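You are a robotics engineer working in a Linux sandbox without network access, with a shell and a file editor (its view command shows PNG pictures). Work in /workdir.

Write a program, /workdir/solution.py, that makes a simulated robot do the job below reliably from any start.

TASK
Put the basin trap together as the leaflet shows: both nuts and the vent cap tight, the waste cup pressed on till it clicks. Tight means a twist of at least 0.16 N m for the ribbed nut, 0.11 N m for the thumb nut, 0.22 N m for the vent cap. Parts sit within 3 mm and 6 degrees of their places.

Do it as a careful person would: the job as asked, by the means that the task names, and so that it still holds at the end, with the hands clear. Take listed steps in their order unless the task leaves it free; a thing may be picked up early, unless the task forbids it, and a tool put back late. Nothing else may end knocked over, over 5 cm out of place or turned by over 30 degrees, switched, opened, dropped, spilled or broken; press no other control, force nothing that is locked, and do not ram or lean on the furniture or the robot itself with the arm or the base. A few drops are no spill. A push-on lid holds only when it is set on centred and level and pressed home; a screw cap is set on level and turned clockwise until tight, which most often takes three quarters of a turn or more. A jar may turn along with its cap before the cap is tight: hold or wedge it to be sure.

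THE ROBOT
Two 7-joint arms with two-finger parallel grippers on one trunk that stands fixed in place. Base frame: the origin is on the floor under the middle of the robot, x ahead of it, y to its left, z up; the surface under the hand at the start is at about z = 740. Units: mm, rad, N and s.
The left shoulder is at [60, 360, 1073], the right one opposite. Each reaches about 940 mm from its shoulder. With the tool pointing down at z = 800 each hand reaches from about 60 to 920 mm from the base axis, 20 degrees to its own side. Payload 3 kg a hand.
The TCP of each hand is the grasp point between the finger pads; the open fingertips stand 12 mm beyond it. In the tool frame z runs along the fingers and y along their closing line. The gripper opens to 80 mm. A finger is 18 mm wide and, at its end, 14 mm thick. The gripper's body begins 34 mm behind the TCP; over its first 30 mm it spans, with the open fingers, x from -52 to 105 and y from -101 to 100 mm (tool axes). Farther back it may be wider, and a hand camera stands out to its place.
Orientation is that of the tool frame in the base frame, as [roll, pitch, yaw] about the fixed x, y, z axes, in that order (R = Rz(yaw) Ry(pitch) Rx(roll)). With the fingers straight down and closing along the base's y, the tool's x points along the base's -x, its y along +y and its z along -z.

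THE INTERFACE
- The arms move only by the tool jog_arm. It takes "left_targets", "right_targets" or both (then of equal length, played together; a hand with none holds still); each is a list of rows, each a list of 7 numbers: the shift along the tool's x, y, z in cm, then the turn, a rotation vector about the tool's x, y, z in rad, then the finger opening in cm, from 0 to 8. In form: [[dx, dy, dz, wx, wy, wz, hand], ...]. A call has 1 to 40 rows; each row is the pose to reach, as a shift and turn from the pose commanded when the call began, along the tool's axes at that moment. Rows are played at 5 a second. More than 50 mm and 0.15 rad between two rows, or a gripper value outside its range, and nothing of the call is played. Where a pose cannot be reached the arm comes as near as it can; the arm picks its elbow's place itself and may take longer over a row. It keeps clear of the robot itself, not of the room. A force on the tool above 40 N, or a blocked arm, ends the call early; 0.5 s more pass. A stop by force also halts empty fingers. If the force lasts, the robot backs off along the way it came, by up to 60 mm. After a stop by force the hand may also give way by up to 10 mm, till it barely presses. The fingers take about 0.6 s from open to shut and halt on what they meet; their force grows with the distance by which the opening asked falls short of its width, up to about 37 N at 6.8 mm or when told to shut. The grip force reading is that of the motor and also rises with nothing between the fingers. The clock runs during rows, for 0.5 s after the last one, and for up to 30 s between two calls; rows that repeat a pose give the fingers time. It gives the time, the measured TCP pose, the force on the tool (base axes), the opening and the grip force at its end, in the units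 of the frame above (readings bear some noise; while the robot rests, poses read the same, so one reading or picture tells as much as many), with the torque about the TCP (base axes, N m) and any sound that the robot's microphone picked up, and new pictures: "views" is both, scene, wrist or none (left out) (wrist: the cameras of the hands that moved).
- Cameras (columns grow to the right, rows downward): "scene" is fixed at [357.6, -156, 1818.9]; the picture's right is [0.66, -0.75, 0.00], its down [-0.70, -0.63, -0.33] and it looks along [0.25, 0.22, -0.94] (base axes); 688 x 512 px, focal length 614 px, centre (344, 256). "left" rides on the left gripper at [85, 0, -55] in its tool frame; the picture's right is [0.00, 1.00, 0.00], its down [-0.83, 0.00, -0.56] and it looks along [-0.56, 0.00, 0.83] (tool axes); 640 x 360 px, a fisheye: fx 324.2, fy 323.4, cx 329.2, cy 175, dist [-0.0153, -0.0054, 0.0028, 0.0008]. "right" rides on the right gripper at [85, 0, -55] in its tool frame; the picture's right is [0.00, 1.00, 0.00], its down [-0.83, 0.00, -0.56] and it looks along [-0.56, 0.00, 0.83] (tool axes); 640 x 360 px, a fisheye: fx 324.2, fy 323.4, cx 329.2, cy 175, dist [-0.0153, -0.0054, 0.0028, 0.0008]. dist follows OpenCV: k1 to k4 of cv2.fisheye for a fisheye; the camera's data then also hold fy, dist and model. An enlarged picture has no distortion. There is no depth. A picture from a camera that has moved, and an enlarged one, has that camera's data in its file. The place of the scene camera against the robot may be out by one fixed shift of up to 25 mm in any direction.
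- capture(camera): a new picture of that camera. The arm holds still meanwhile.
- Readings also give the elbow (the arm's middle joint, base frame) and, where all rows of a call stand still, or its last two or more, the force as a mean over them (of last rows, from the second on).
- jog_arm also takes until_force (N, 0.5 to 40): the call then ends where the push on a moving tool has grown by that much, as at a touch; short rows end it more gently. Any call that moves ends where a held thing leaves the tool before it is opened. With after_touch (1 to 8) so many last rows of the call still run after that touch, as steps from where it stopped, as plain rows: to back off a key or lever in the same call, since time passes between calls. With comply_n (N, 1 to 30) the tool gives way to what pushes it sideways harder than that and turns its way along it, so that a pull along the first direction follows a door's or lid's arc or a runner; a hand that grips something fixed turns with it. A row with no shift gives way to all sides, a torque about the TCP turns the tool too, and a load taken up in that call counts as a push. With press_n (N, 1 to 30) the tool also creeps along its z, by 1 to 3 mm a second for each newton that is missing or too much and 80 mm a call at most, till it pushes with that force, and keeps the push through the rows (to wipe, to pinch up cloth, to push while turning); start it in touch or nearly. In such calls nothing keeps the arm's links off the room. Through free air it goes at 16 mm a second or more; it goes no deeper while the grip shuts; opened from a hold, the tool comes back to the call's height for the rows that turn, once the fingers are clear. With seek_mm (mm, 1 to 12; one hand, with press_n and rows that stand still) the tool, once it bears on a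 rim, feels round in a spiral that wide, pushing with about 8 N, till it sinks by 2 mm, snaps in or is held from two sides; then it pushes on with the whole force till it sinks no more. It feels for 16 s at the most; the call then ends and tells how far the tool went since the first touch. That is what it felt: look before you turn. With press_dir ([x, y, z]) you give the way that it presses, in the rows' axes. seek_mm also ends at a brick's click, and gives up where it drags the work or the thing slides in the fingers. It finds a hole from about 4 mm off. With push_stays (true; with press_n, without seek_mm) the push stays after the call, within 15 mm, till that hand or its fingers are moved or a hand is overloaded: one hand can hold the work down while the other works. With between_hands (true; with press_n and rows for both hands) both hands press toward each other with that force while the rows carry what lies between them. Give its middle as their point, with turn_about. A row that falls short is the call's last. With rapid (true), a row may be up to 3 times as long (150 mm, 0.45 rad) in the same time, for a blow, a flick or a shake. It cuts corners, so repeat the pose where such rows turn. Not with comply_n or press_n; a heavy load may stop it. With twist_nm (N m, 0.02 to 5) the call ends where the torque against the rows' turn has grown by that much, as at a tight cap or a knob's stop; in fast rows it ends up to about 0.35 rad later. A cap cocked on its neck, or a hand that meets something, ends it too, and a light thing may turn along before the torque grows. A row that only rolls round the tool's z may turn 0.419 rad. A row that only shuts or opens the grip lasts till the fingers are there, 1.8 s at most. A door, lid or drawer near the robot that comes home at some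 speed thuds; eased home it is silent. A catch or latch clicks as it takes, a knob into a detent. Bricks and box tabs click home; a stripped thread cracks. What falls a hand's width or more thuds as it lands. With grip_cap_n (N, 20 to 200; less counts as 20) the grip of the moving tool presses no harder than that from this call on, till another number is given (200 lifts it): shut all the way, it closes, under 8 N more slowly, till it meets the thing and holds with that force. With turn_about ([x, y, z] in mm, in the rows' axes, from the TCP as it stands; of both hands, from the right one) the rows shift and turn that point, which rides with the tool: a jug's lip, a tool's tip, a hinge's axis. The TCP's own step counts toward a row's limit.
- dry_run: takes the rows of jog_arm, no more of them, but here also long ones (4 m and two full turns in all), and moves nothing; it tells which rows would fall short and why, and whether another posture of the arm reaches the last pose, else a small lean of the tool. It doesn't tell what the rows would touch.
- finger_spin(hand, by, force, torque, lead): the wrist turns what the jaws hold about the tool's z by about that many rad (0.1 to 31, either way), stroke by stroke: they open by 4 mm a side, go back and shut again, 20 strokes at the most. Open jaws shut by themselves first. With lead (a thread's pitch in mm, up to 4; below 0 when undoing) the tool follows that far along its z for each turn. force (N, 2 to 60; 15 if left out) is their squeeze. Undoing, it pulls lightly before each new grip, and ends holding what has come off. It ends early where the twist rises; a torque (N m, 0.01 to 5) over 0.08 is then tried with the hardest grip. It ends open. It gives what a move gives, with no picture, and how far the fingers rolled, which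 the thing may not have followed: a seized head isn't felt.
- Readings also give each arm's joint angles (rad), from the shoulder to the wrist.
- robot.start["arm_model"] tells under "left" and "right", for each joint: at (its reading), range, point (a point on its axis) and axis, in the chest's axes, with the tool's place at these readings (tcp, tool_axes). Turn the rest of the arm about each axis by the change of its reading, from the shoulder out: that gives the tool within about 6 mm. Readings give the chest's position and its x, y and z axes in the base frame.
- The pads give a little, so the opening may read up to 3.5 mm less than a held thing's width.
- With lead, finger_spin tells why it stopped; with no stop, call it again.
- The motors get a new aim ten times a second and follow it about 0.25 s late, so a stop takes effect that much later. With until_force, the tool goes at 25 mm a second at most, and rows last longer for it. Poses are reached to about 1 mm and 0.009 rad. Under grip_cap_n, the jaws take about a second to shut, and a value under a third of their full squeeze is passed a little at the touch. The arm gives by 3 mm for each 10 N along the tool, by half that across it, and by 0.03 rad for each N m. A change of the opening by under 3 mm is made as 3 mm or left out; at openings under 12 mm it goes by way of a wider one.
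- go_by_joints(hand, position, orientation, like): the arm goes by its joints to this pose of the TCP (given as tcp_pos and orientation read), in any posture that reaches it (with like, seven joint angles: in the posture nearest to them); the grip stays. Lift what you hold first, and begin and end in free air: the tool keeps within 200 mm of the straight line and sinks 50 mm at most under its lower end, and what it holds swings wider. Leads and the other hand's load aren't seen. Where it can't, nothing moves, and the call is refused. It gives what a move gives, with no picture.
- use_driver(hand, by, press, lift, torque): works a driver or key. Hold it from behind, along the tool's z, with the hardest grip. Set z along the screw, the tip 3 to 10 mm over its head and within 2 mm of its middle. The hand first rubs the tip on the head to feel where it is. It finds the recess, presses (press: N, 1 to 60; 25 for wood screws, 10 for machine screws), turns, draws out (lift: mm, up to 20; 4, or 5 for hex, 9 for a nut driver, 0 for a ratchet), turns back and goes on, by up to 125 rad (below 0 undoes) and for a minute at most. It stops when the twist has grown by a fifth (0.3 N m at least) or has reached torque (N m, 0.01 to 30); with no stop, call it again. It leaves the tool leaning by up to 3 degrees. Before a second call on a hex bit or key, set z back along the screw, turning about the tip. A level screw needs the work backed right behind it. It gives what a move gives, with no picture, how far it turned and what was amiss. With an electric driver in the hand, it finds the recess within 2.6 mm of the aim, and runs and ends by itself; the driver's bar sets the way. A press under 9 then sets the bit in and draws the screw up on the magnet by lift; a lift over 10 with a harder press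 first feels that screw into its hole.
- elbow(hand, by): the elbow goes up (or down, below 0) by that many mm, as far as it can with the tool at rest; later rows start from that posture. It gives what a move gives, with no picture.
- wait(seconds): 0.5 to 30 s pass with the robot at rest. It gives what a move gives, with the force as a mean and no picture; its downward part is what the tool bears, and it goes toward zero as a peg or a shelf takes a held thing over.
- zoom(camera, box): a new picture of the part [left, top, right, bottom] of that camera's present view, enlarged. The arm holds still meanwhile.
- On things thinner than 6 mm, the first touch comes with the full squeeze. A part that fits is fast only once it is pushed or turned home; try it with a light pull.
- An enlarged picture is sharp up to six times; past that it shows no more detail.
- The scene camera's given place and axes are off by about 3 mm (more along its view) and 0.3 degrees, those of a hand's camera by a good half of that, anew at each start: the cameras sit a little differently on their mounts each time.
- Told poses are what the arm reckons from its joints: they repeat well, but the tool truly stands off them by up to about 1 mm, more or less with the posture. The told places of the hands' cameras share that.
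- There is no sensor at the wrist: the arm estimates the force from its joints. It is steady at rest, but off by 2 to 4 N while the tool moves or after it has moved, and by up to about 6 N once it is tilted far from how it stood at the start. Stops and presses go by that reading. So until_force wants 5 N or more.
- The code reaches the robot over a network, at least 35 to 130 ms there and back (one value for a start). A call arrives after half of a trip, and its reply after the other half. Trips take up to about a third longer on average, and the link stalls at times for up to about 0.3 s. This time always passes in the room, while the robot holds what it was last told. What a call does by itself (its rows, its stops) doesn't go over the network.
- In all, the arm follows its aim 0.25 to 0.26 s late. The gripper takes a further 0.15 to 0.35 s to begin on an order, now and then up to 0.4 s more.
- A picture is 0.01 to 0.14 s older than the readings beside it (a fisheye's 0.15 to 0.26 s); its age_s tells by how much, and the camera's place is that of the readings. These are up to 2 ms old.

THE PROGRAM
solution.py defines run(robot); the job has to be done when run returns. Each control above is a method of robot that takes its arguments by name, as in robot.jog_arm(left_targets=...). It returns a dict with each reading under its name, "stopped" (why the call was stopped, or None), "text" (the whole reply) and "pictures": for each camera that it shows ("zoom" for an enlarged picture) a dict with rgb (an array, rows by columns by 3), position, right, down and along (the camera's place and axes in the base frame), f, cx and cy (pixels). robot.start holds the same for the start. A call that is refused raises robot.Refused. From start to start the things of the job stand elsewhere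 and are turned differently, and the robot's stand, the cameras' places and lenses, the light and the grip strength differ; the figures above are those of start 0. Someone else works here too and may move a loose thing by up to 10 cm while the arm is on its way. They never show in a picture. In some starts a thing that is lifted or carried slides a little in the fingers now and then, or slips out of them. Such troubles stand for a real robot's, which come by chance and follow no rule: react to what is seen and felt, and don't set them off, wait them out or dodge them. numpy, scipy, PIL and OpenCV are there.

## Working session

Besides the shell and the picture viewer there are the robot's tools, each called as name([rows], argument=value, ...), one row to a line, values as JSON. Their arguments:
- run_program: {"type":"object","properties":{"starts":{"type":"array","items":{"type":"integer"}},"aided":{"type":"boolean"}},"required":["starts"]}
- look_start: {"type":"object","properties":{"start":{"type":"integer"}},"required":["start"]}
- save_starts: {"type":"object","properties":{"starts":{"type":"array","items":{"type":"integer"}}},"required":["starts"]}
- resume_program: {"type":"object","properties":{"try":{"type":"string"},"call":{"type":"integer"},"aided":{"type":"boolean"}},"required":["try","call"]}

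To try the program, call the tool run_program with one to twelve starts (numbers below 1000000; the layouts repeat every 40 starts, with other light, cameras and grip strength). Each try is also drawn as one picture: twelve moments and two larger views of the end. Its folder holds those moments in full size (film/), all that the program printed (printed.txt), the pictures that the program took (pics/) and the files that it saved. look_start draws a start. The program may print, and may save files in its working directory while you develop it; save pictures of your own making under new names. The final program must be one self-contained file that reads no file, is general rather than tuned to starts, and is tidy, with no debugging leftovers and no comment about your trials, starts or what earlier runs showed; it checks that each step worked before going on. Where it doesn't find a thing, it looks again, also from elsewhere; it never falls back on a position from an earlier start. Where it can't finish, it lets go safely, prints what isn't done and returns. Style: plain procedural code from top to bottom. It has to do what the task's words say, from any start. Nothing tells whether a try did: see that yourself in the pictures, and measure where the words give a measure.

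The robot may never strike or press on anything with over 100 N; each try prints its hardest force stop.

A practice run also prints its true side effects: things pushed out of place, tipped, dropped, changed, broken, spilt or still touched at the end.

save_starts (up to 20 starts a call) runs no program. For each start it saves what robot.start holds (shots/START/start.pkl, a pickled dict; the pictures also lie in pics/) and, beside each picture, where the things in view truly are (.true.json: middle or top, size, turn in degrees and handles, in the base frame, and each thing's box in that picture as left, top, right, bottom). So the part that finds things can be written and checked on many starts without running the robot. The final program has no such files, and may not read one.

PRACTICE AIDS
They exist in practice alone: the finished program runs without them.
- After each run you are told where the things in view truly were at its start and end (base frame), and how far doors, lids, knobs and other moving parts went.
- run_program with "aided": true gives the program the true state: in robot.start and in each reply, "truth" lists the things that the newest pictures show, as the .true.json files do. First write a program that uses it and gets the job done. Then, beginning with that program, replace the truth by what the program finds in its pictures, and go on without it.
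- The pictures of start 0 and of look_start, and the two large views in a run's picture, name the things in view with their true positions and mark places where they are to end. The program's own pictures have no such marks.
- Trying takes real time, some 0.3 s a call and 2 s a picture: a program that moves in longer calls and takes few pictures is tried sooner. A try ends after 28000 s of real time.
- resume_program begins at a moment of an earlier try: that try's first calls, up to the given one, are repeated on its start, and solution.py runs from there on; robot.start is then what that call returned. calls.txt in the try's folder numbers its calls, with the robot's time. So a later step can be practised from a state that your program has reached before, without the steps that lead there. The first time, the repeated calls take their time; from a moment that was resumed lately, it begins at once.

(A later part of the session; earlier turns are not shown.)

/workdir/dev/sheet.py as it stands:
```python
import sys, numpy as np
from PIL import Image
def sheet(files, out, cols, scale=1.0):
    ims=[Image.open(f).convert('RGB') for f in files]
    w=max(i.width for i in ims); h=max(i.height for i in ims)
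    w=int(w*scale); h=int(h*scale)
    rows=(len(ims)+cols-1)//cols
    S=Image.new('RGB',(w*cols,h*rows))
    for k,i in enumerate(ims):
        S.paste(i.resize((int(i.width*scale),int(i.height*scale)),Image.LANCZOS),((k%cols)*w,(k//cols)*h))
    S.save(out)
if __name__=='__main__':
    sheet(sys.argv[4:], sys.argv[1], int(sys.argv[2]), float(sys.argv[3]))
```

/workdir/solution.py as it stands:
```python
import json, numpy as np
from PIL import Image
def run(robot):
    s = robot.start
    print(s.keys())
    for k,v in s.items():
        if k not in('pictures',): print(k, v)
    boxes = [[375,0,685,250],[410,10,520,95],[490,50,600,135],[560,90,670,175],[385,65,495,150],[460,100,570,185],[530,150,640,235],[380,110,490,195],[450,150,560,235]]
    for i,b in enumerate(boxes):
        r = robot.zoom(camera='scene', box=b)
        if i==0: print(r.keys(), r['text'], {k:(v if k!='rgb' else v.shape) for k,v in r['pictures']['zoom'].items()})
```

View /workdir/pics/s1.png

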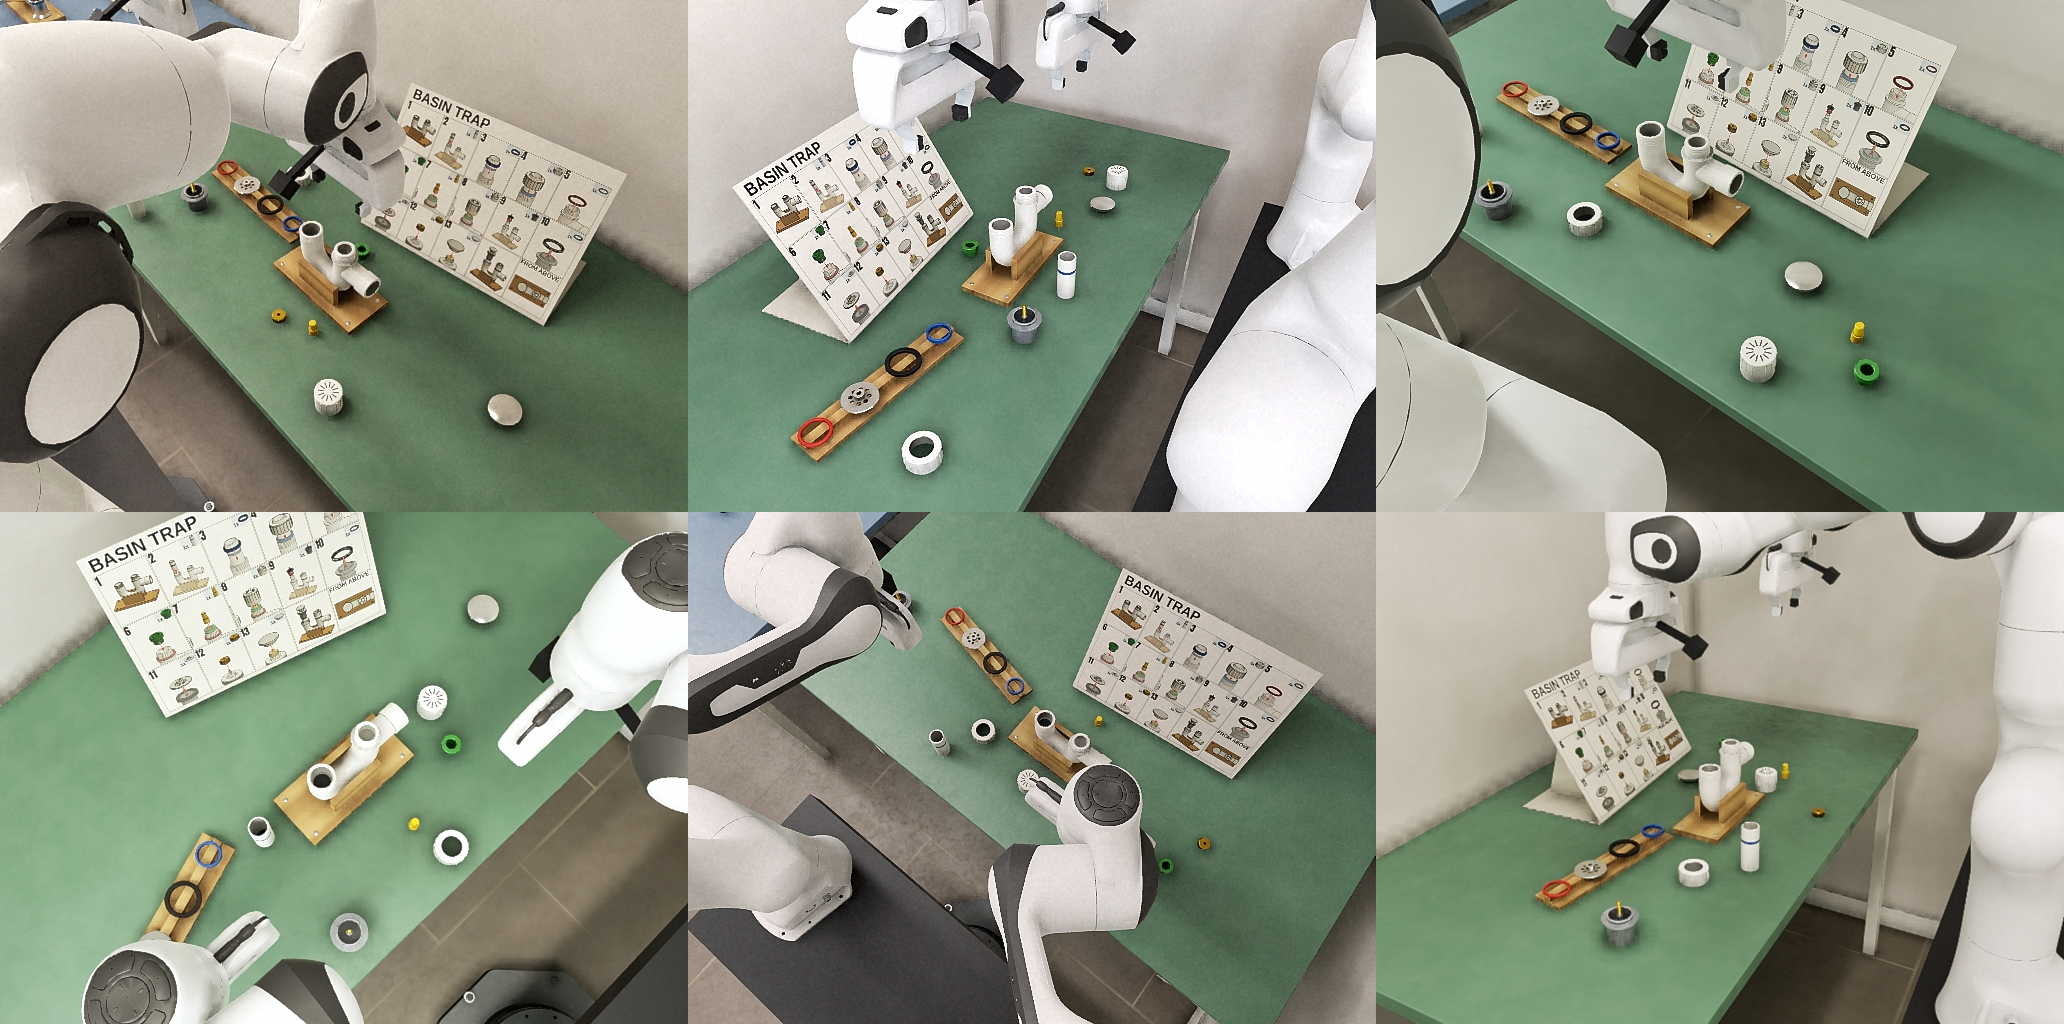

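View /workdir/pics/s2.png

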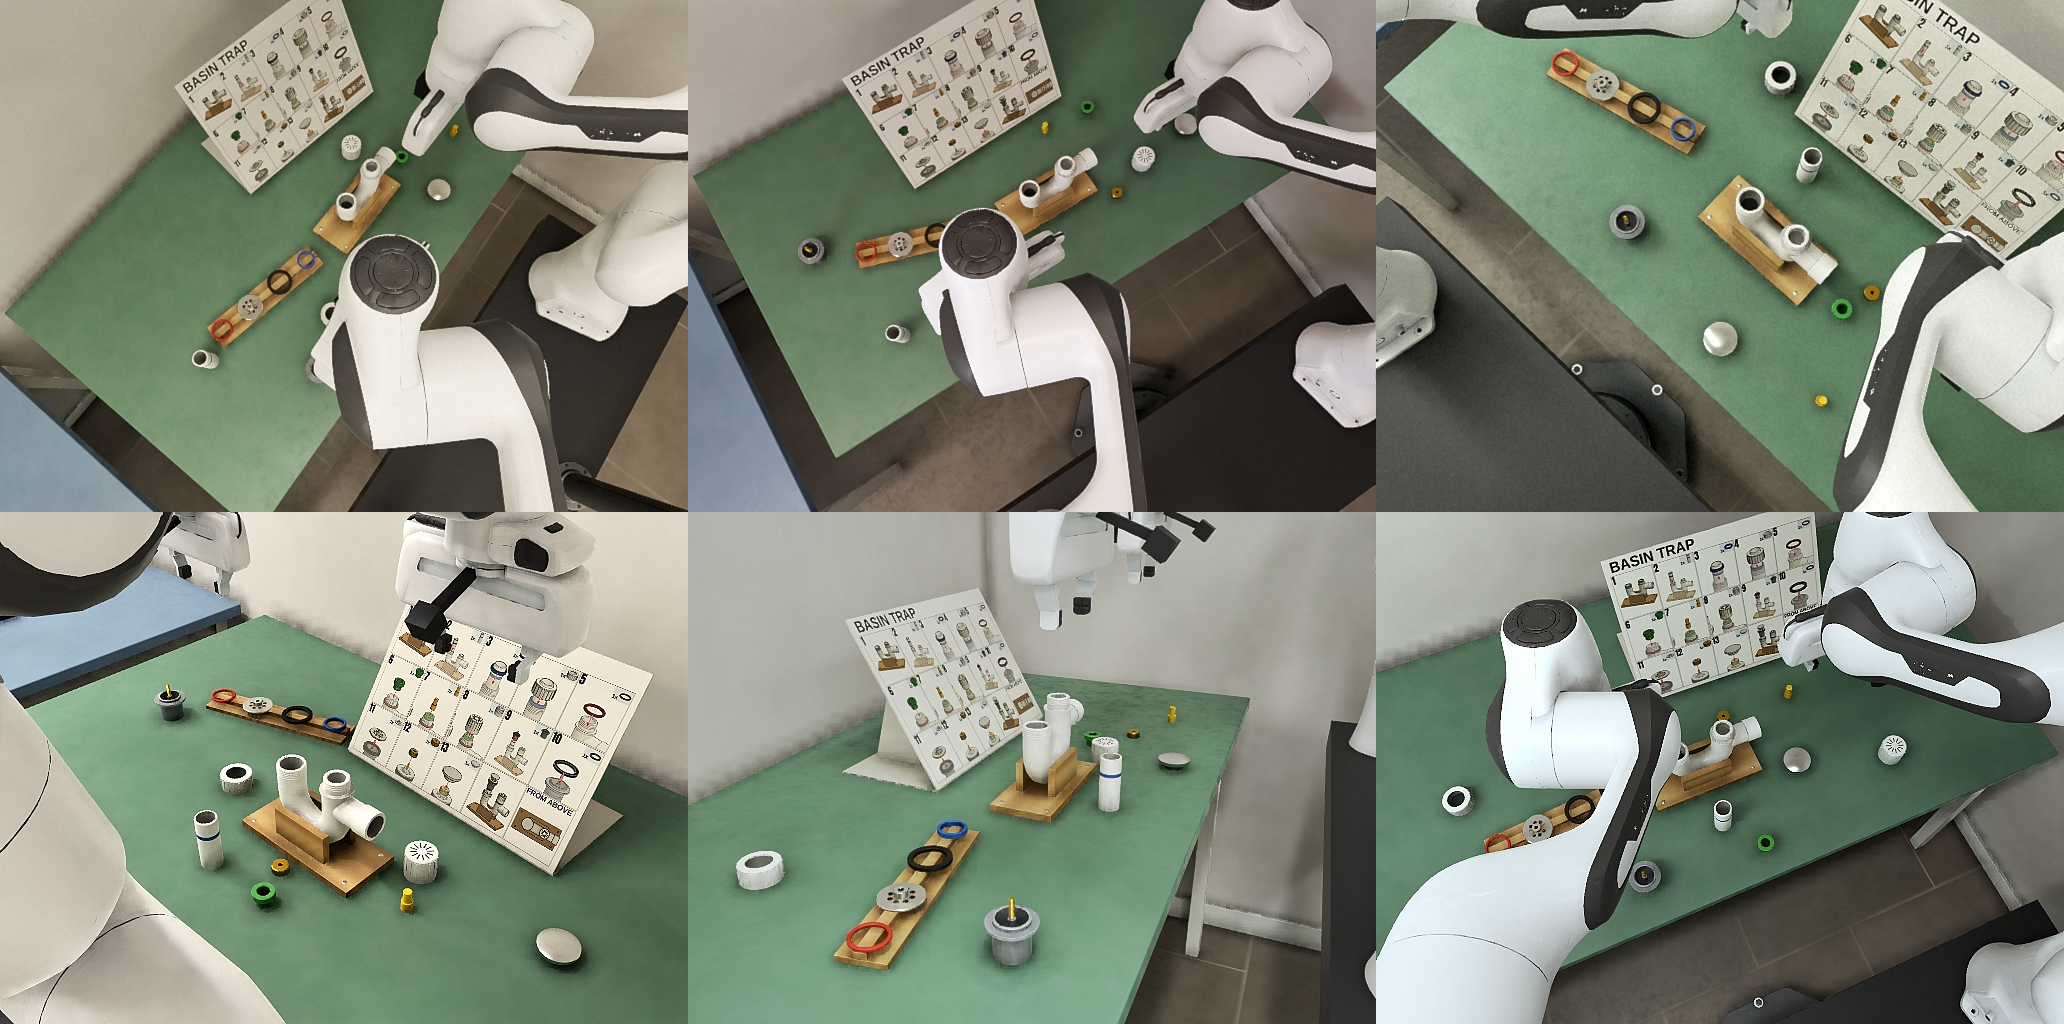

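```bash
cd /workdir
python3 - <<'EOF'
import pickle, numpy as np, json, cv2
S=np.full((4*420,5*500,3),255,np.uint8)
col={'inlet pipe':(0,0,0),'blue washer':(255,0,0),'red ring':(0,0,255),'valve seat':(0,160,0),'valve float':(0,200,230),'black gasket':(0,0,0),'strainer':(128,128,128),'drain cover':(160,160,160),'ribbed nut':(200,100,200),'vent cap':(200,200,0),'waste cup':(80,80,80),'thumb nut':(0,120,200)}
for s in range(20):
    T={}
    for c in ('scene','left','right'):
        for t in json.load(open(f'shots/{s}/pics/000_{c}.true.json'))['things']: T[t['name']]=t
    im=np.full((420,500,3),255,np.uint8); k=0.36
    P=lambda x,y:(int(260-y*k),int(415-x*k))
    for sh in (360,-360): cv2.circle(im,P(60,sh),int(800*k),(200,220,255),1)
    for n,t in T.items():
        x,y,z=t['centre']
        if n in col:
            cv2.circle(im,P(x,y),int(t['size'][0]/2*k),col[n],2); cv2.putText(im,n.split()[-1] if 'nut' not in n else n.split()[0],(P(x,y)[0]+8,P(x,y)[1]),0,0.35,(0,0,0))
        else:
            a=np.radians(t['yaw']); u=np.array([np.cos(a),np.sin(a)]); v=np.array([-u[1],u[0]])
            pts=[P(*(np.array([x,y])+i*u*t['size'][0]/2+j*v*t['size'][1]/2)) for i,j in((1,1),(1,-1),(-1,-1),(-1,1))]
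            cv2.polylines(im,[np.array(pts)],True,(0,100,150))
    cv2.putText(im,str(s),(5,20),0,0.7,(0,0,0)); cv2.rectangle(im,(0,0),(499,419),(0,0,0))
    S[(s//5)*420:(s//5+1)*420,(s%5)*500:(s%5+1)*500]=im
    far=[(n,int(min(np.hypot(t['centre'][0]-60,t['centre'][1]-360),np.hypot(t['centre'][0]-60,t['centre'][1]+360)))) for n,t in T.items() if n in col]
    print(s,[f for f in far if f[1]>740], T.get('leaflet',{}).get('yaw'))
cv2.imwrite('pics/lay.png',S)
EOF
```

```text
0 [('waste cup', 756), ('thumb nut', 796)] None
1 [] -81.0
2 [] None
3 [] None
4 [] None
5 [] None
6 [('drain cover', 766)] None
7 [] None
8 [('valve seat', 776), ('valve float', 812), ('waste cup', 800)] None
9 [('ribbed nut', 741)] -88.0
10 [] -94.0
11 [('ribbed nut', 763)] -92.0
12 [] -91.0
13 [('blue washer', 784)] None
14 [('inlet pipe', 800)] None
15 [('red ring', 785), ('strainer', 754)] None
16 [] -86.0
17 [] None
18 [('blue washer', 748), ('red ring', 778), ('valve float', 786), ('black gasket', 750), ('strainer', 761), ('waste cup', 885)] None
19 [] None
```

View /workdir/pics/lay.png

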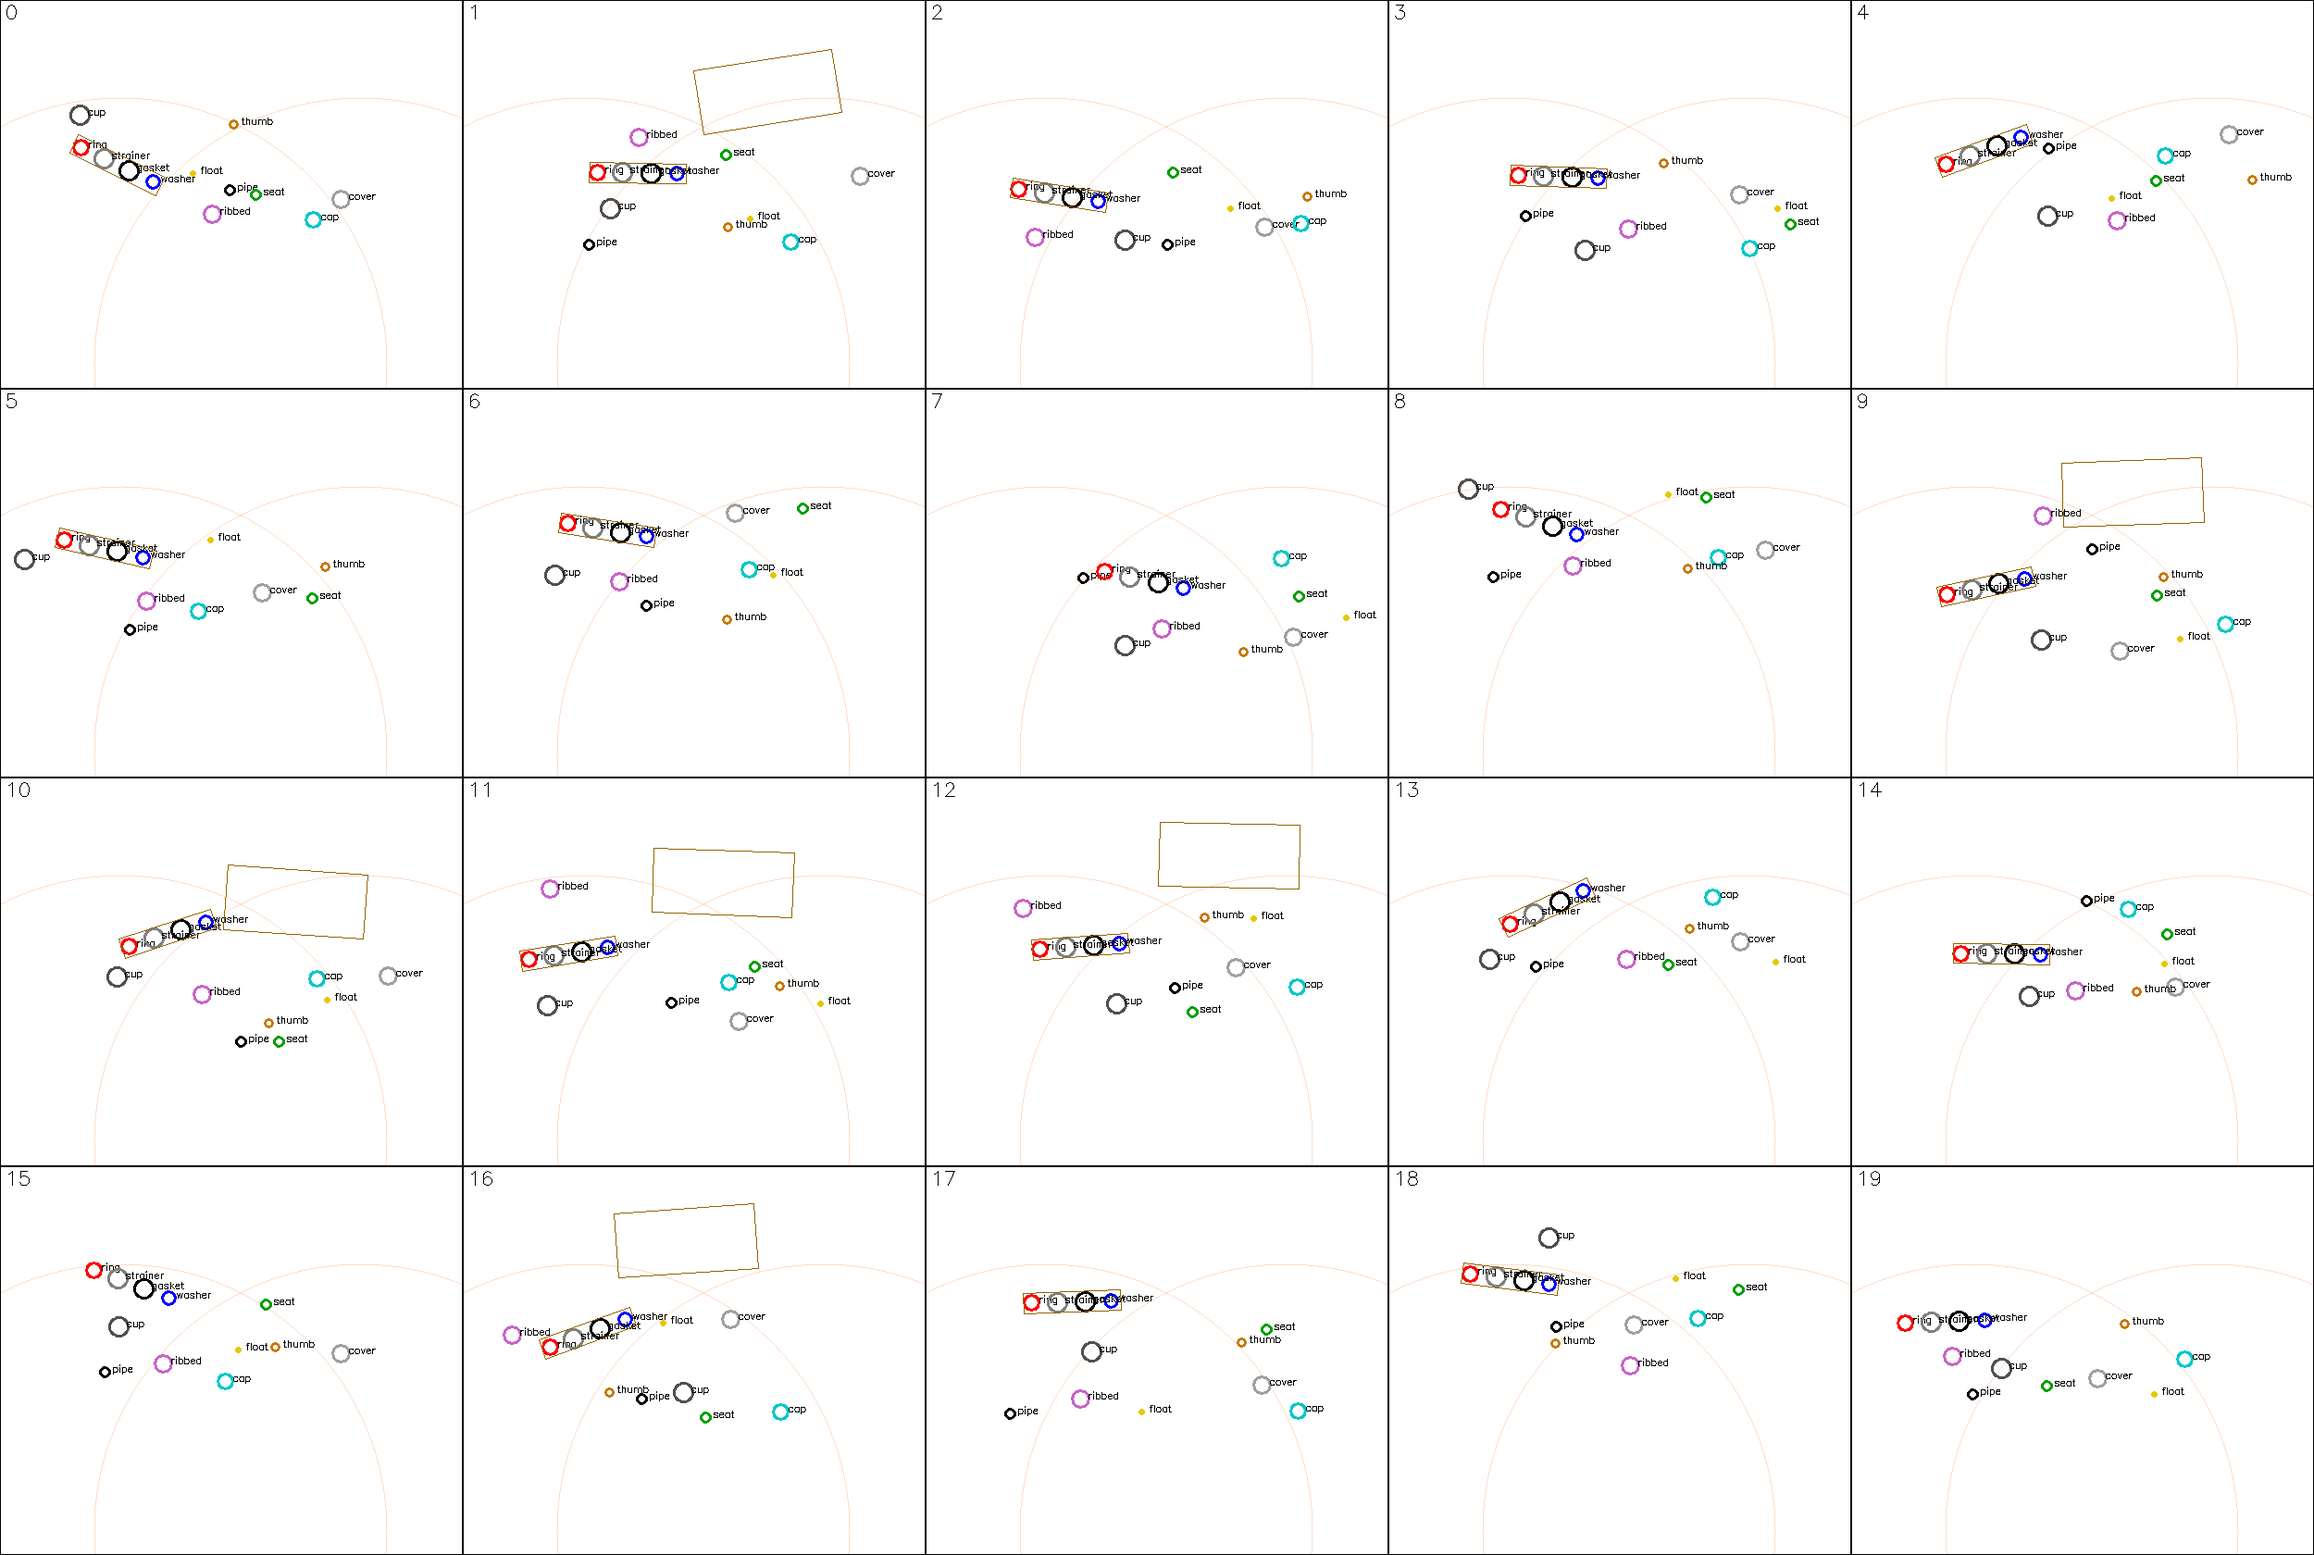

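```bash
cd /workdir; cat > dev/base0.py <<'EOF'
import numpy as np
from scipy.spatial.transform import Rotation as Rot
S={}
def note(r):
    for k,v in r.items():
        if k not in ('pictures','text'): S[k]=v
    return r
def pose(h): return np.array(S[h+'_tcp_pos'],float), Rot.from_euler('xyz',S[h+'_orientation']).as_matrix()
def down(yaw=0.0,tilt=0.0):
    return Rot.from_euler('z',yaw).as_matrix()@np.diag([-1.,1,-1])@Rot.from_euler('y',tilt).as_matrix()
def rows_to(h,p,R,w,step=40,astep=0.13):
    p0,R0=pose(h)
    d=R0.T@(np.array(p,float)-p0); a=Rot.from_matrix(R0.T@R).as_rotvec()
    n=int(max(1,np.ceil(np.linalg.norm(d)/step),np.ceil(np.linalg.norm(a)/astep)))
    return [[*map(float,d*(i/n)/10),*map(float,a*(i/n)),w/10] for i in range(1,n+1)]
def move(robot,h,p,R,w,step=40,**k):
    return note(robot.jog_arm(**{h+'_targets':rows_to(h,p,R,w,step)},**k))
def project(pic,P):
    d=np.asarray(P,float)-pic['position']
    x,y,z=d@pic['right'],d@pic['down'],d@pic['along']
    if pic.get('model')=='fisheye':
        r=np.hypot(x,y); t=np.arctan2(r,z); k=pic['dist']
        td=t*(1+k[0]*t**2+k[1]*t**4+k[2]*t**6+k[3]*t**8)/np.maximum(r,1e-9)
        return np.stack([pic['cx']+pic['f']*x*td,pic['cy']+pic['fy']*y*td],-1)
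    return np.stack([pic['cx']+pic['f']*x/z,pic['cy']+pic.get('fy',pic['f'])*y/z],-1)
EOF
cat dev/base0.py > solution.py; cat >> solution.py <<'EOF'
def run(robot):
    note(robot.start); sc=robot.start['pictures']['scene']
    for t in robot.start['truth']:
        if t['name'] in('leaflet','ribbed board'): continue
        u,v=project(sc,t['centre'])
        u=min(max(u,58),630)
        robot.zoom(camera='scene',box=[int(u-57),int(v-43),int(u+57),int(v+43)]); print(t['name'],t['centre'])
    for b in ([280,170,470,315],[305,170,419,256],[300,0,530,170],[310,50,424,136]):
        robot.zoom(camera='scene',box=b)
    r=move(robot,'left',[430,500,850],down(0),80,views='scene'); print(r['text'])
    r=move(robot,'left',[430,500,850],down(0),80); print(r['text'])
    r=move(robot,'left',[480,420,900],down(0.43),80,views='scene'); print(r['text'])
    r=move(robot,'left',[480,420,900],down(0.43-np.pi/2),80,views='scene'); print(r['text'])
    r=move(robot,'left',[480,420,900],down(0.43-np.pi/2),30,views='both'); print(r['text'])
    r=robot.zoom(camera='left',box=[200,200,460,346]); print(r['text'],{k:(v if k!='rgb' else v.shape) for k,v in r['pictures']['zoom'].items()})
    r=robot.capture(camera='left'); print(r['text'],{k:(v if k!='rgb' else v.shape) for k,v in r['pictures']['left'].items()})
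    r=robot.zoom(camera='left',box=[0,0,160,160]); print(r['text'],{k:(v if k!='rgb' else v.shape) for k,v in r['pictures']['zoom'].items()})
    r=robot.dry_run(left_targets=[[0,0,0,0,0,3,8],[0,60,0,0,0,0,8],[0,0,0,0,0,-3,8]]); print(r)
EOF
```

```text
(no output)
```

run_program(starts=[11], aided=true)

```text
start 11: the program ran to its end; ended at 10 s after 25 calls; force stops 0; side effects: none; picture: runs/003_start11/film.png
truly, at the start (base frame, mm): inlet pipe middle [477.0, 97.0, 782.0], turned 162.0 degrees; blue washer middle [642.0, 287.0, 761.0], turned -81.0 degrees; red ring middle [606.0, 524.0, 759.0], turned -81.0 degrees; valve seat middle [586.0, -154.0, 752.0], turned -58.0 degrees; valve float middle [475.0, -352.0, 756.0], turned -26.0 degrees; black gasket middle [630.0, 364.0, 760.0], turned -81.0 degrees; strainer middle [617.0, 448.0, 762.0], turned -81.0 degrees; drain cover middle [420.0, -106.0, 751.0], turned -7.0 degrees; ribbed nut middle [817.0, 461.0, 753.0], turned 84.0 degrees; vent cap middle [538.0, -76.0, 761.0], turned -173.0 degrees; waste cup middle [469.0, 467.0, 774.0], turned -5.0 degrees; thumb nut middle [526.0, -230.0, 746.0], turned 77.0 degrees; ribbed board middle [624.0, 404.0, 748.0], turned -81.0 degrees; leaflet middle [837.0, -59.0, 873.0], turned -92.0 degrees
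truly, at the end (base frame, mm): inlet pipe middle [477.0, 97.0, 782.0], turned 162.0 degrees; blue washer middle [642.0, 287.0, 761.0], turned -81.0 degrees; red ring middle [606.0, 524.0, 759.0], turned -81.0 degrees; valve seat middle [586.0, -154.0, 752.0], turned -58.0 degrees; valve float middle [475.0, -352.0, 756.0], turned -26.0 degrees; black gasket middle [630.0, 364.0, 760.0], turned -81.0 degrees; strainer middle [617.0, 448.0, 762.0], turned -81.0 degrees; drain cover middle [420.0, -106.0, 751.0], turned -7.0 degrees; ribbed nut middle [817.0, 461.0, 753.0], turned 84.0 degrees; vent cap middle [538.0, -76.0, 761.0], turned -173.0 degrees; waste cup middle [469.0, 467.0, 774.0], turned -5.0 degrees; thumb nut middle [526.0, -230.0, 746.0], turned 77.0 degrees; ribbed board middle [624.0, 404.0, 748.0], turned -81.0 degrees; leaflet middle [837.0, -59.0, 873.0], turned -92.0 degrees
216, -0.0016]), 'down': array([ 0.3498, -0.7502,  0.561 ]), 'along': array([ 0.2354, -0.5093, -0.8278]), 'f': 305.7, 'cx': 655.6, 'cy': 655.6, 'age_s': 0.181, 'rgb': (640, 640, 3)}
{'stopped': None, 'text': 'left hand would fall short: row 2, 3 (row 2: the arm is stretched; short by 210.0 mm and 1.047 rad; another posture of the arm reaches the last pose)', 'left hand would fall short': 'row 2, 3 (row 2: the arm is stretched; short by 210.0 mm and 1.047 rad; another posture of the arm reaches the last pose)', 'truth': [{'name': 'inlet pipe', 'centre': [477.0, 97.0, 782.0], 'size': [32.0, 32.0, 85.0], 'yaw': 162.0, 'tilt': 0, 'foot_top_z': [740.0, 825.0]}, {'name': 'blue washer', 'centre': [642.0, 287.0, 761.0], 'size': [41.0, 41.0, 8.0], 'yaw': -81.0, 'tilt': 0, 'foot_top_z': [757.0, 765.0]}, {'name': 'red ring', 'centre': [606.0, 524.0, 759.0], 'size': [47.0, 47.0, 5.0], 'yaw':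 -81.0, 'tilt': 0, 'foot_top_z': [757.0, 762.0]}, {'name': 'valve seat', 'centre': [586.0, -154.0, 752.0], 'size': [32.0, 32.0, 23.0], 'yaw': -58.0, 'tilt': 0, 'foot_top_z': [740.0, 763.0]}, {'name': 'valve float', 'centre': [475.0, -352.0, 756.0], 'size': [16.0, 16.0, 33.0], 'yaw': -26.0, 'tilt': 0, 'foot_top_z': [740.0, 773.0]}, {'name': 'black gasket', 'centre': [630.0, 364.0, 760.0], 'size': [57.0, 57.0, 6.0], 'yaw': -81.0, 'tilt': 0, 'foot_top_z': [757.0, 763.0]}, {'name': 'strainer', 'centre': [617.0, 448.0, 762.0], 'size': [57.0, 57.0, 11.0], 'yaw': -81.0, 'tilt': 0, 'foot_top_z': [757.0, 768.0]}, {'name': 'drain cover', 'centre': [420.0, -106.0, 751.0], 'size': [54.0, 54.0, 21.0], 'yaw': -7.0, 'tilt': 0, 'foot_top_z': [740.0, 761.0]}, {'name': 'ribbed nut', 'centre': [817.0, 461.0, 753.0], 'size': [52.0, 52.0, 25.0], 'yaw': 84.0, 'tilt': 0, 'foot_top_z': [740.0, 765.0]}, {'name': 'vent cap', 'centre': [538.0, -76.0, 761.0], 'size': [46.0, 46.0, 41.0], 'yaw': -173.0, 'tilt': 0, 'foot_top_z': [740.0, 781.0]}, {'name': 'waste cup', 'centre': [469.0, 467.0, 774.0], 'size': [57.0, 57.0, 68.0], 'yaw': -5.0, 'tilt': 0, 'foot_top_z': [740.0, 808.0]}, {'name': 'thumb nut', 'centre': [526.0, -230.0, 746.0], 'size': [25.0, 25.0, 12.0], 'yaw': 77.0, 'tilt': 0, 'foot_top_z': [740.0, 752.0]}, {'name': 'ribbed board', 'centre': [624.0, 404.0, 748.0], 'size': [290.0, 60.0, 17.0], 'yaw': -81.0, 'tilt': 0, 'foot_top_z': [740.0, 757.0]}, {'name': 'leaflet', 'centre': [837.0, -59.0, 873.0], 'size': [420.0, 193.0, 265.0], 'yaw': -92.0, 'tilt': 0, 'foot_top_z': [740.0, 1005.0]}], 'pictures': {}}
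```

```bash
cd /workdir; R=runs/003_start11; cut -c1-420 $R/printed.txt | grep -v '^right_\|^chest' | head -120; ls $R/pics | grep png | tr '\n' ' '; cat $R/calls.txt | tail -10; python3 dev/sheet.py pics/a.png 4 0.75 $R/pics/00[1-9]_zoom.png $R/pics/01[0-2]_zoom.png;  python3 dev/sheet.py pics/b.png 3 1 $(ls $R/pics/*.png | tail -n +16 | head -9)
```

```text
inlet pipe [477.0, 97.0, 782.0]
blue washer [642.0, 287.0, 761.0]
red ring [606.0, 524.0, 759.0]
valve seat [586.0, -154.0, 752.0]
valve float [475.0, -352.0, 756.0]
black gasket [630.0, 364.0, 760.0]
strainer [617.0, 448.0, 762.0]
drain cover [420.0, -106.0, 751.0]
ribbed nut [817.0, 461.0, 753.0]
vent cap [538.0, -76.0, 761.0]
waste cup [469.0, 467.0, 774.0]
thumb nut [526.0, -230.0, 746.0]
time_s: 3.2
left_tcp_pos: [429.5, 500.5, 849.8]
left_orientation: [-3.14, 0.0, 3.141]
left_ft_force: [0.1, 0.7, -0.4]
left_ft_torque: [0.09, 0.09, 0.11]
left_width: 80.1
left_grip_force: 0.1
left_joint angles: [-0.129, 0.035, -0.229, 2.742, 0.024, 0.367, -0.38]
left_elbow: [147.9, 390.0, 1386.2]
left joints allow a turn about the tool's z of: [3.142, -2.443]
time_s: 3.9
left_tcp_pos: [430.0, 499.4, 849.8]
left_orientation: [-3.142, 0.0, 3.141]
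left_ft_force: [1.0, 0.7, -0.7]
left_ft_torque: [0.05, 0.13, 0.07]
left_width: 80.1
left_grip_force: 0.1
left_joint angles: [-0.127, 0.035, -0.229, 2.742, 0.023, 0.367, -0.377]
left_elbow: [147.9, 390.0, 1386.2]
left joints allow a turn about the tool's z of: [3.142, -2.443]
time_s: 5.4
left_tcp_pos: [479.9, 419.5, 900.0]
left_orientation: [3.14, 0.0, -2.707]
left_ft_force: [0.2, 1.1, -0.4]
left_ft_torque: [0.04, 0.17, 0.07]
left_width: 80.1
left_grip_force: 0.1
left_joint angles: [-0.026, -0.049, -0.117, 2.646, -0.016, 0.546, 0.305]
left_elbow: [126.0, 371.0, 1393.0]
left joints allow a turn about the tool's z of: [3.84, -1.745]
time_s: 8.5
left_tcp_pos: [480.3, 420.5, 900.3]
left_orientation: [-3.14, -0.002, 1.997]
left_ft_force: [0.3, 1.1, -0.6]
left_ft_torque: [0.02, 0.09, 0.12]
left_width: 80.1
left_grip_force: 0.0
left_joint angles: [0.024, -0.049, -0.169, 2.644, -0.017, 0.55, -1.276]
left_elbow: [125.8, 372.1, 1393.0]
left joints allow a turn about the tool's z of: [2.269, -3.316]
time_s: 9.8
left_tcp_pos: [480.4, 420.5, 899.9]
left_orientation: [-3.14, -0.002, 2.005]
left_ft_force: [0.3, 0.3, -0.5]
left_ft_torque: [-0.01, 0.05, 0.14]
left_width: 30.2
left_grip_force: 0.0
left_joint angles: [0.024, -0.049, -0.169, 2.644, -0.016, 0.548, -1.267]
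left_elbow: [125.8, 372.1, 1393.0]
left joints allow a turn about the tool's z of: [2.269, -3.316]
2.07 times; it has an f, cx and cy of its own {'position': array([444. , 496.7, 954. ]), 'right': array([ 0.9068,  0.4216, -0.0016]), 'down': array([ 0.3498, -0.7502,  0.561 ]), 'along': array([ 0.2354, -0.5093, -0.8278]), 'f': 670.3, 'cx': 317.6, 'cy': 82.8, 'age_s': 0.171, 'rgb': (640, 640, 3)}
taken {'position': array([444.1, 496.8, 954. ]), 'right': array([ 0.9068,  0.4216, -0.0016]), 'down': array([ 0.3498, -0.7502,  0.561 ]), 'along': array([ 0.2354, -0.5093, -0.8278]), 'f': 324.2, 'cx': 329.2, 'cy': 175.0, 'fy': 323.4, 'dist': array([-0.0153, -0.0054,  0.0028,  0.0008]), 'model': 'fisheye', 'age_s': 0.165, 'rgb': (360, 640, 3)}
0.94 times; it has an f, cx and cy of its own {'position': array([444. , 496.7, 954.1]), 'right': array([ 0.9068,  0.4216, -0.0016]), 'down': array([ 0.3498, -0.7502,  0.561 ]), 'along': array([ 0.2354, -0.5093, -0.8278]), 'f': 305.7, 'cx': 655.6, 'cy': 655.6, 'age_s': 0.181, 'rgb': (640, 640, 3)}
{'stopped': None, 'text': 'left hand would fall short: row 2, 3 (row 2: the arm is stretched; short by 210.0 mm and 1.047 rad; another posture of the arm reaches the last pose)', 'left hand would fall short': 'row 2, 3 (row 2: the arm is stretched; short by 210.0 mm and 1.047 rad; another posture of the arm reaches the last pose)', 'truth': [{'name': 'inlet pipe', 'centre': [477.0, 97.0, 782.0], 'size': [32.0, 32.0, 
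000_left.png 000_right.png 000_scene.png 001_zoom.png 002_zoom.png 003_zoom.png 004_zoom.png 005_zoom.png 006_zoom.png 007_zoom.png 008_zoom.png 009_zoom.png 010_zoom.png 011_zoom.png 012_zoom.png 013_zoom.png 014_zoom.png 015_zoom.png 016_zoom.png 017_scene.png 019_scene.png 020_scene.png 021_left.png 021_scene.png 022_zoom.png 023_left.png 024_zoom.png 16 0.9 s zoom
17 3.2 s jog_arm
18 3.9 s jog_arm
19 5.4 s jog_arm
20 8.5 s jog_arm
21 9.8 s jog_arm
22 9.9 s zoom
23 9.9 s capture
24 10.0 s zoom
25 10.0 s dry_run
```

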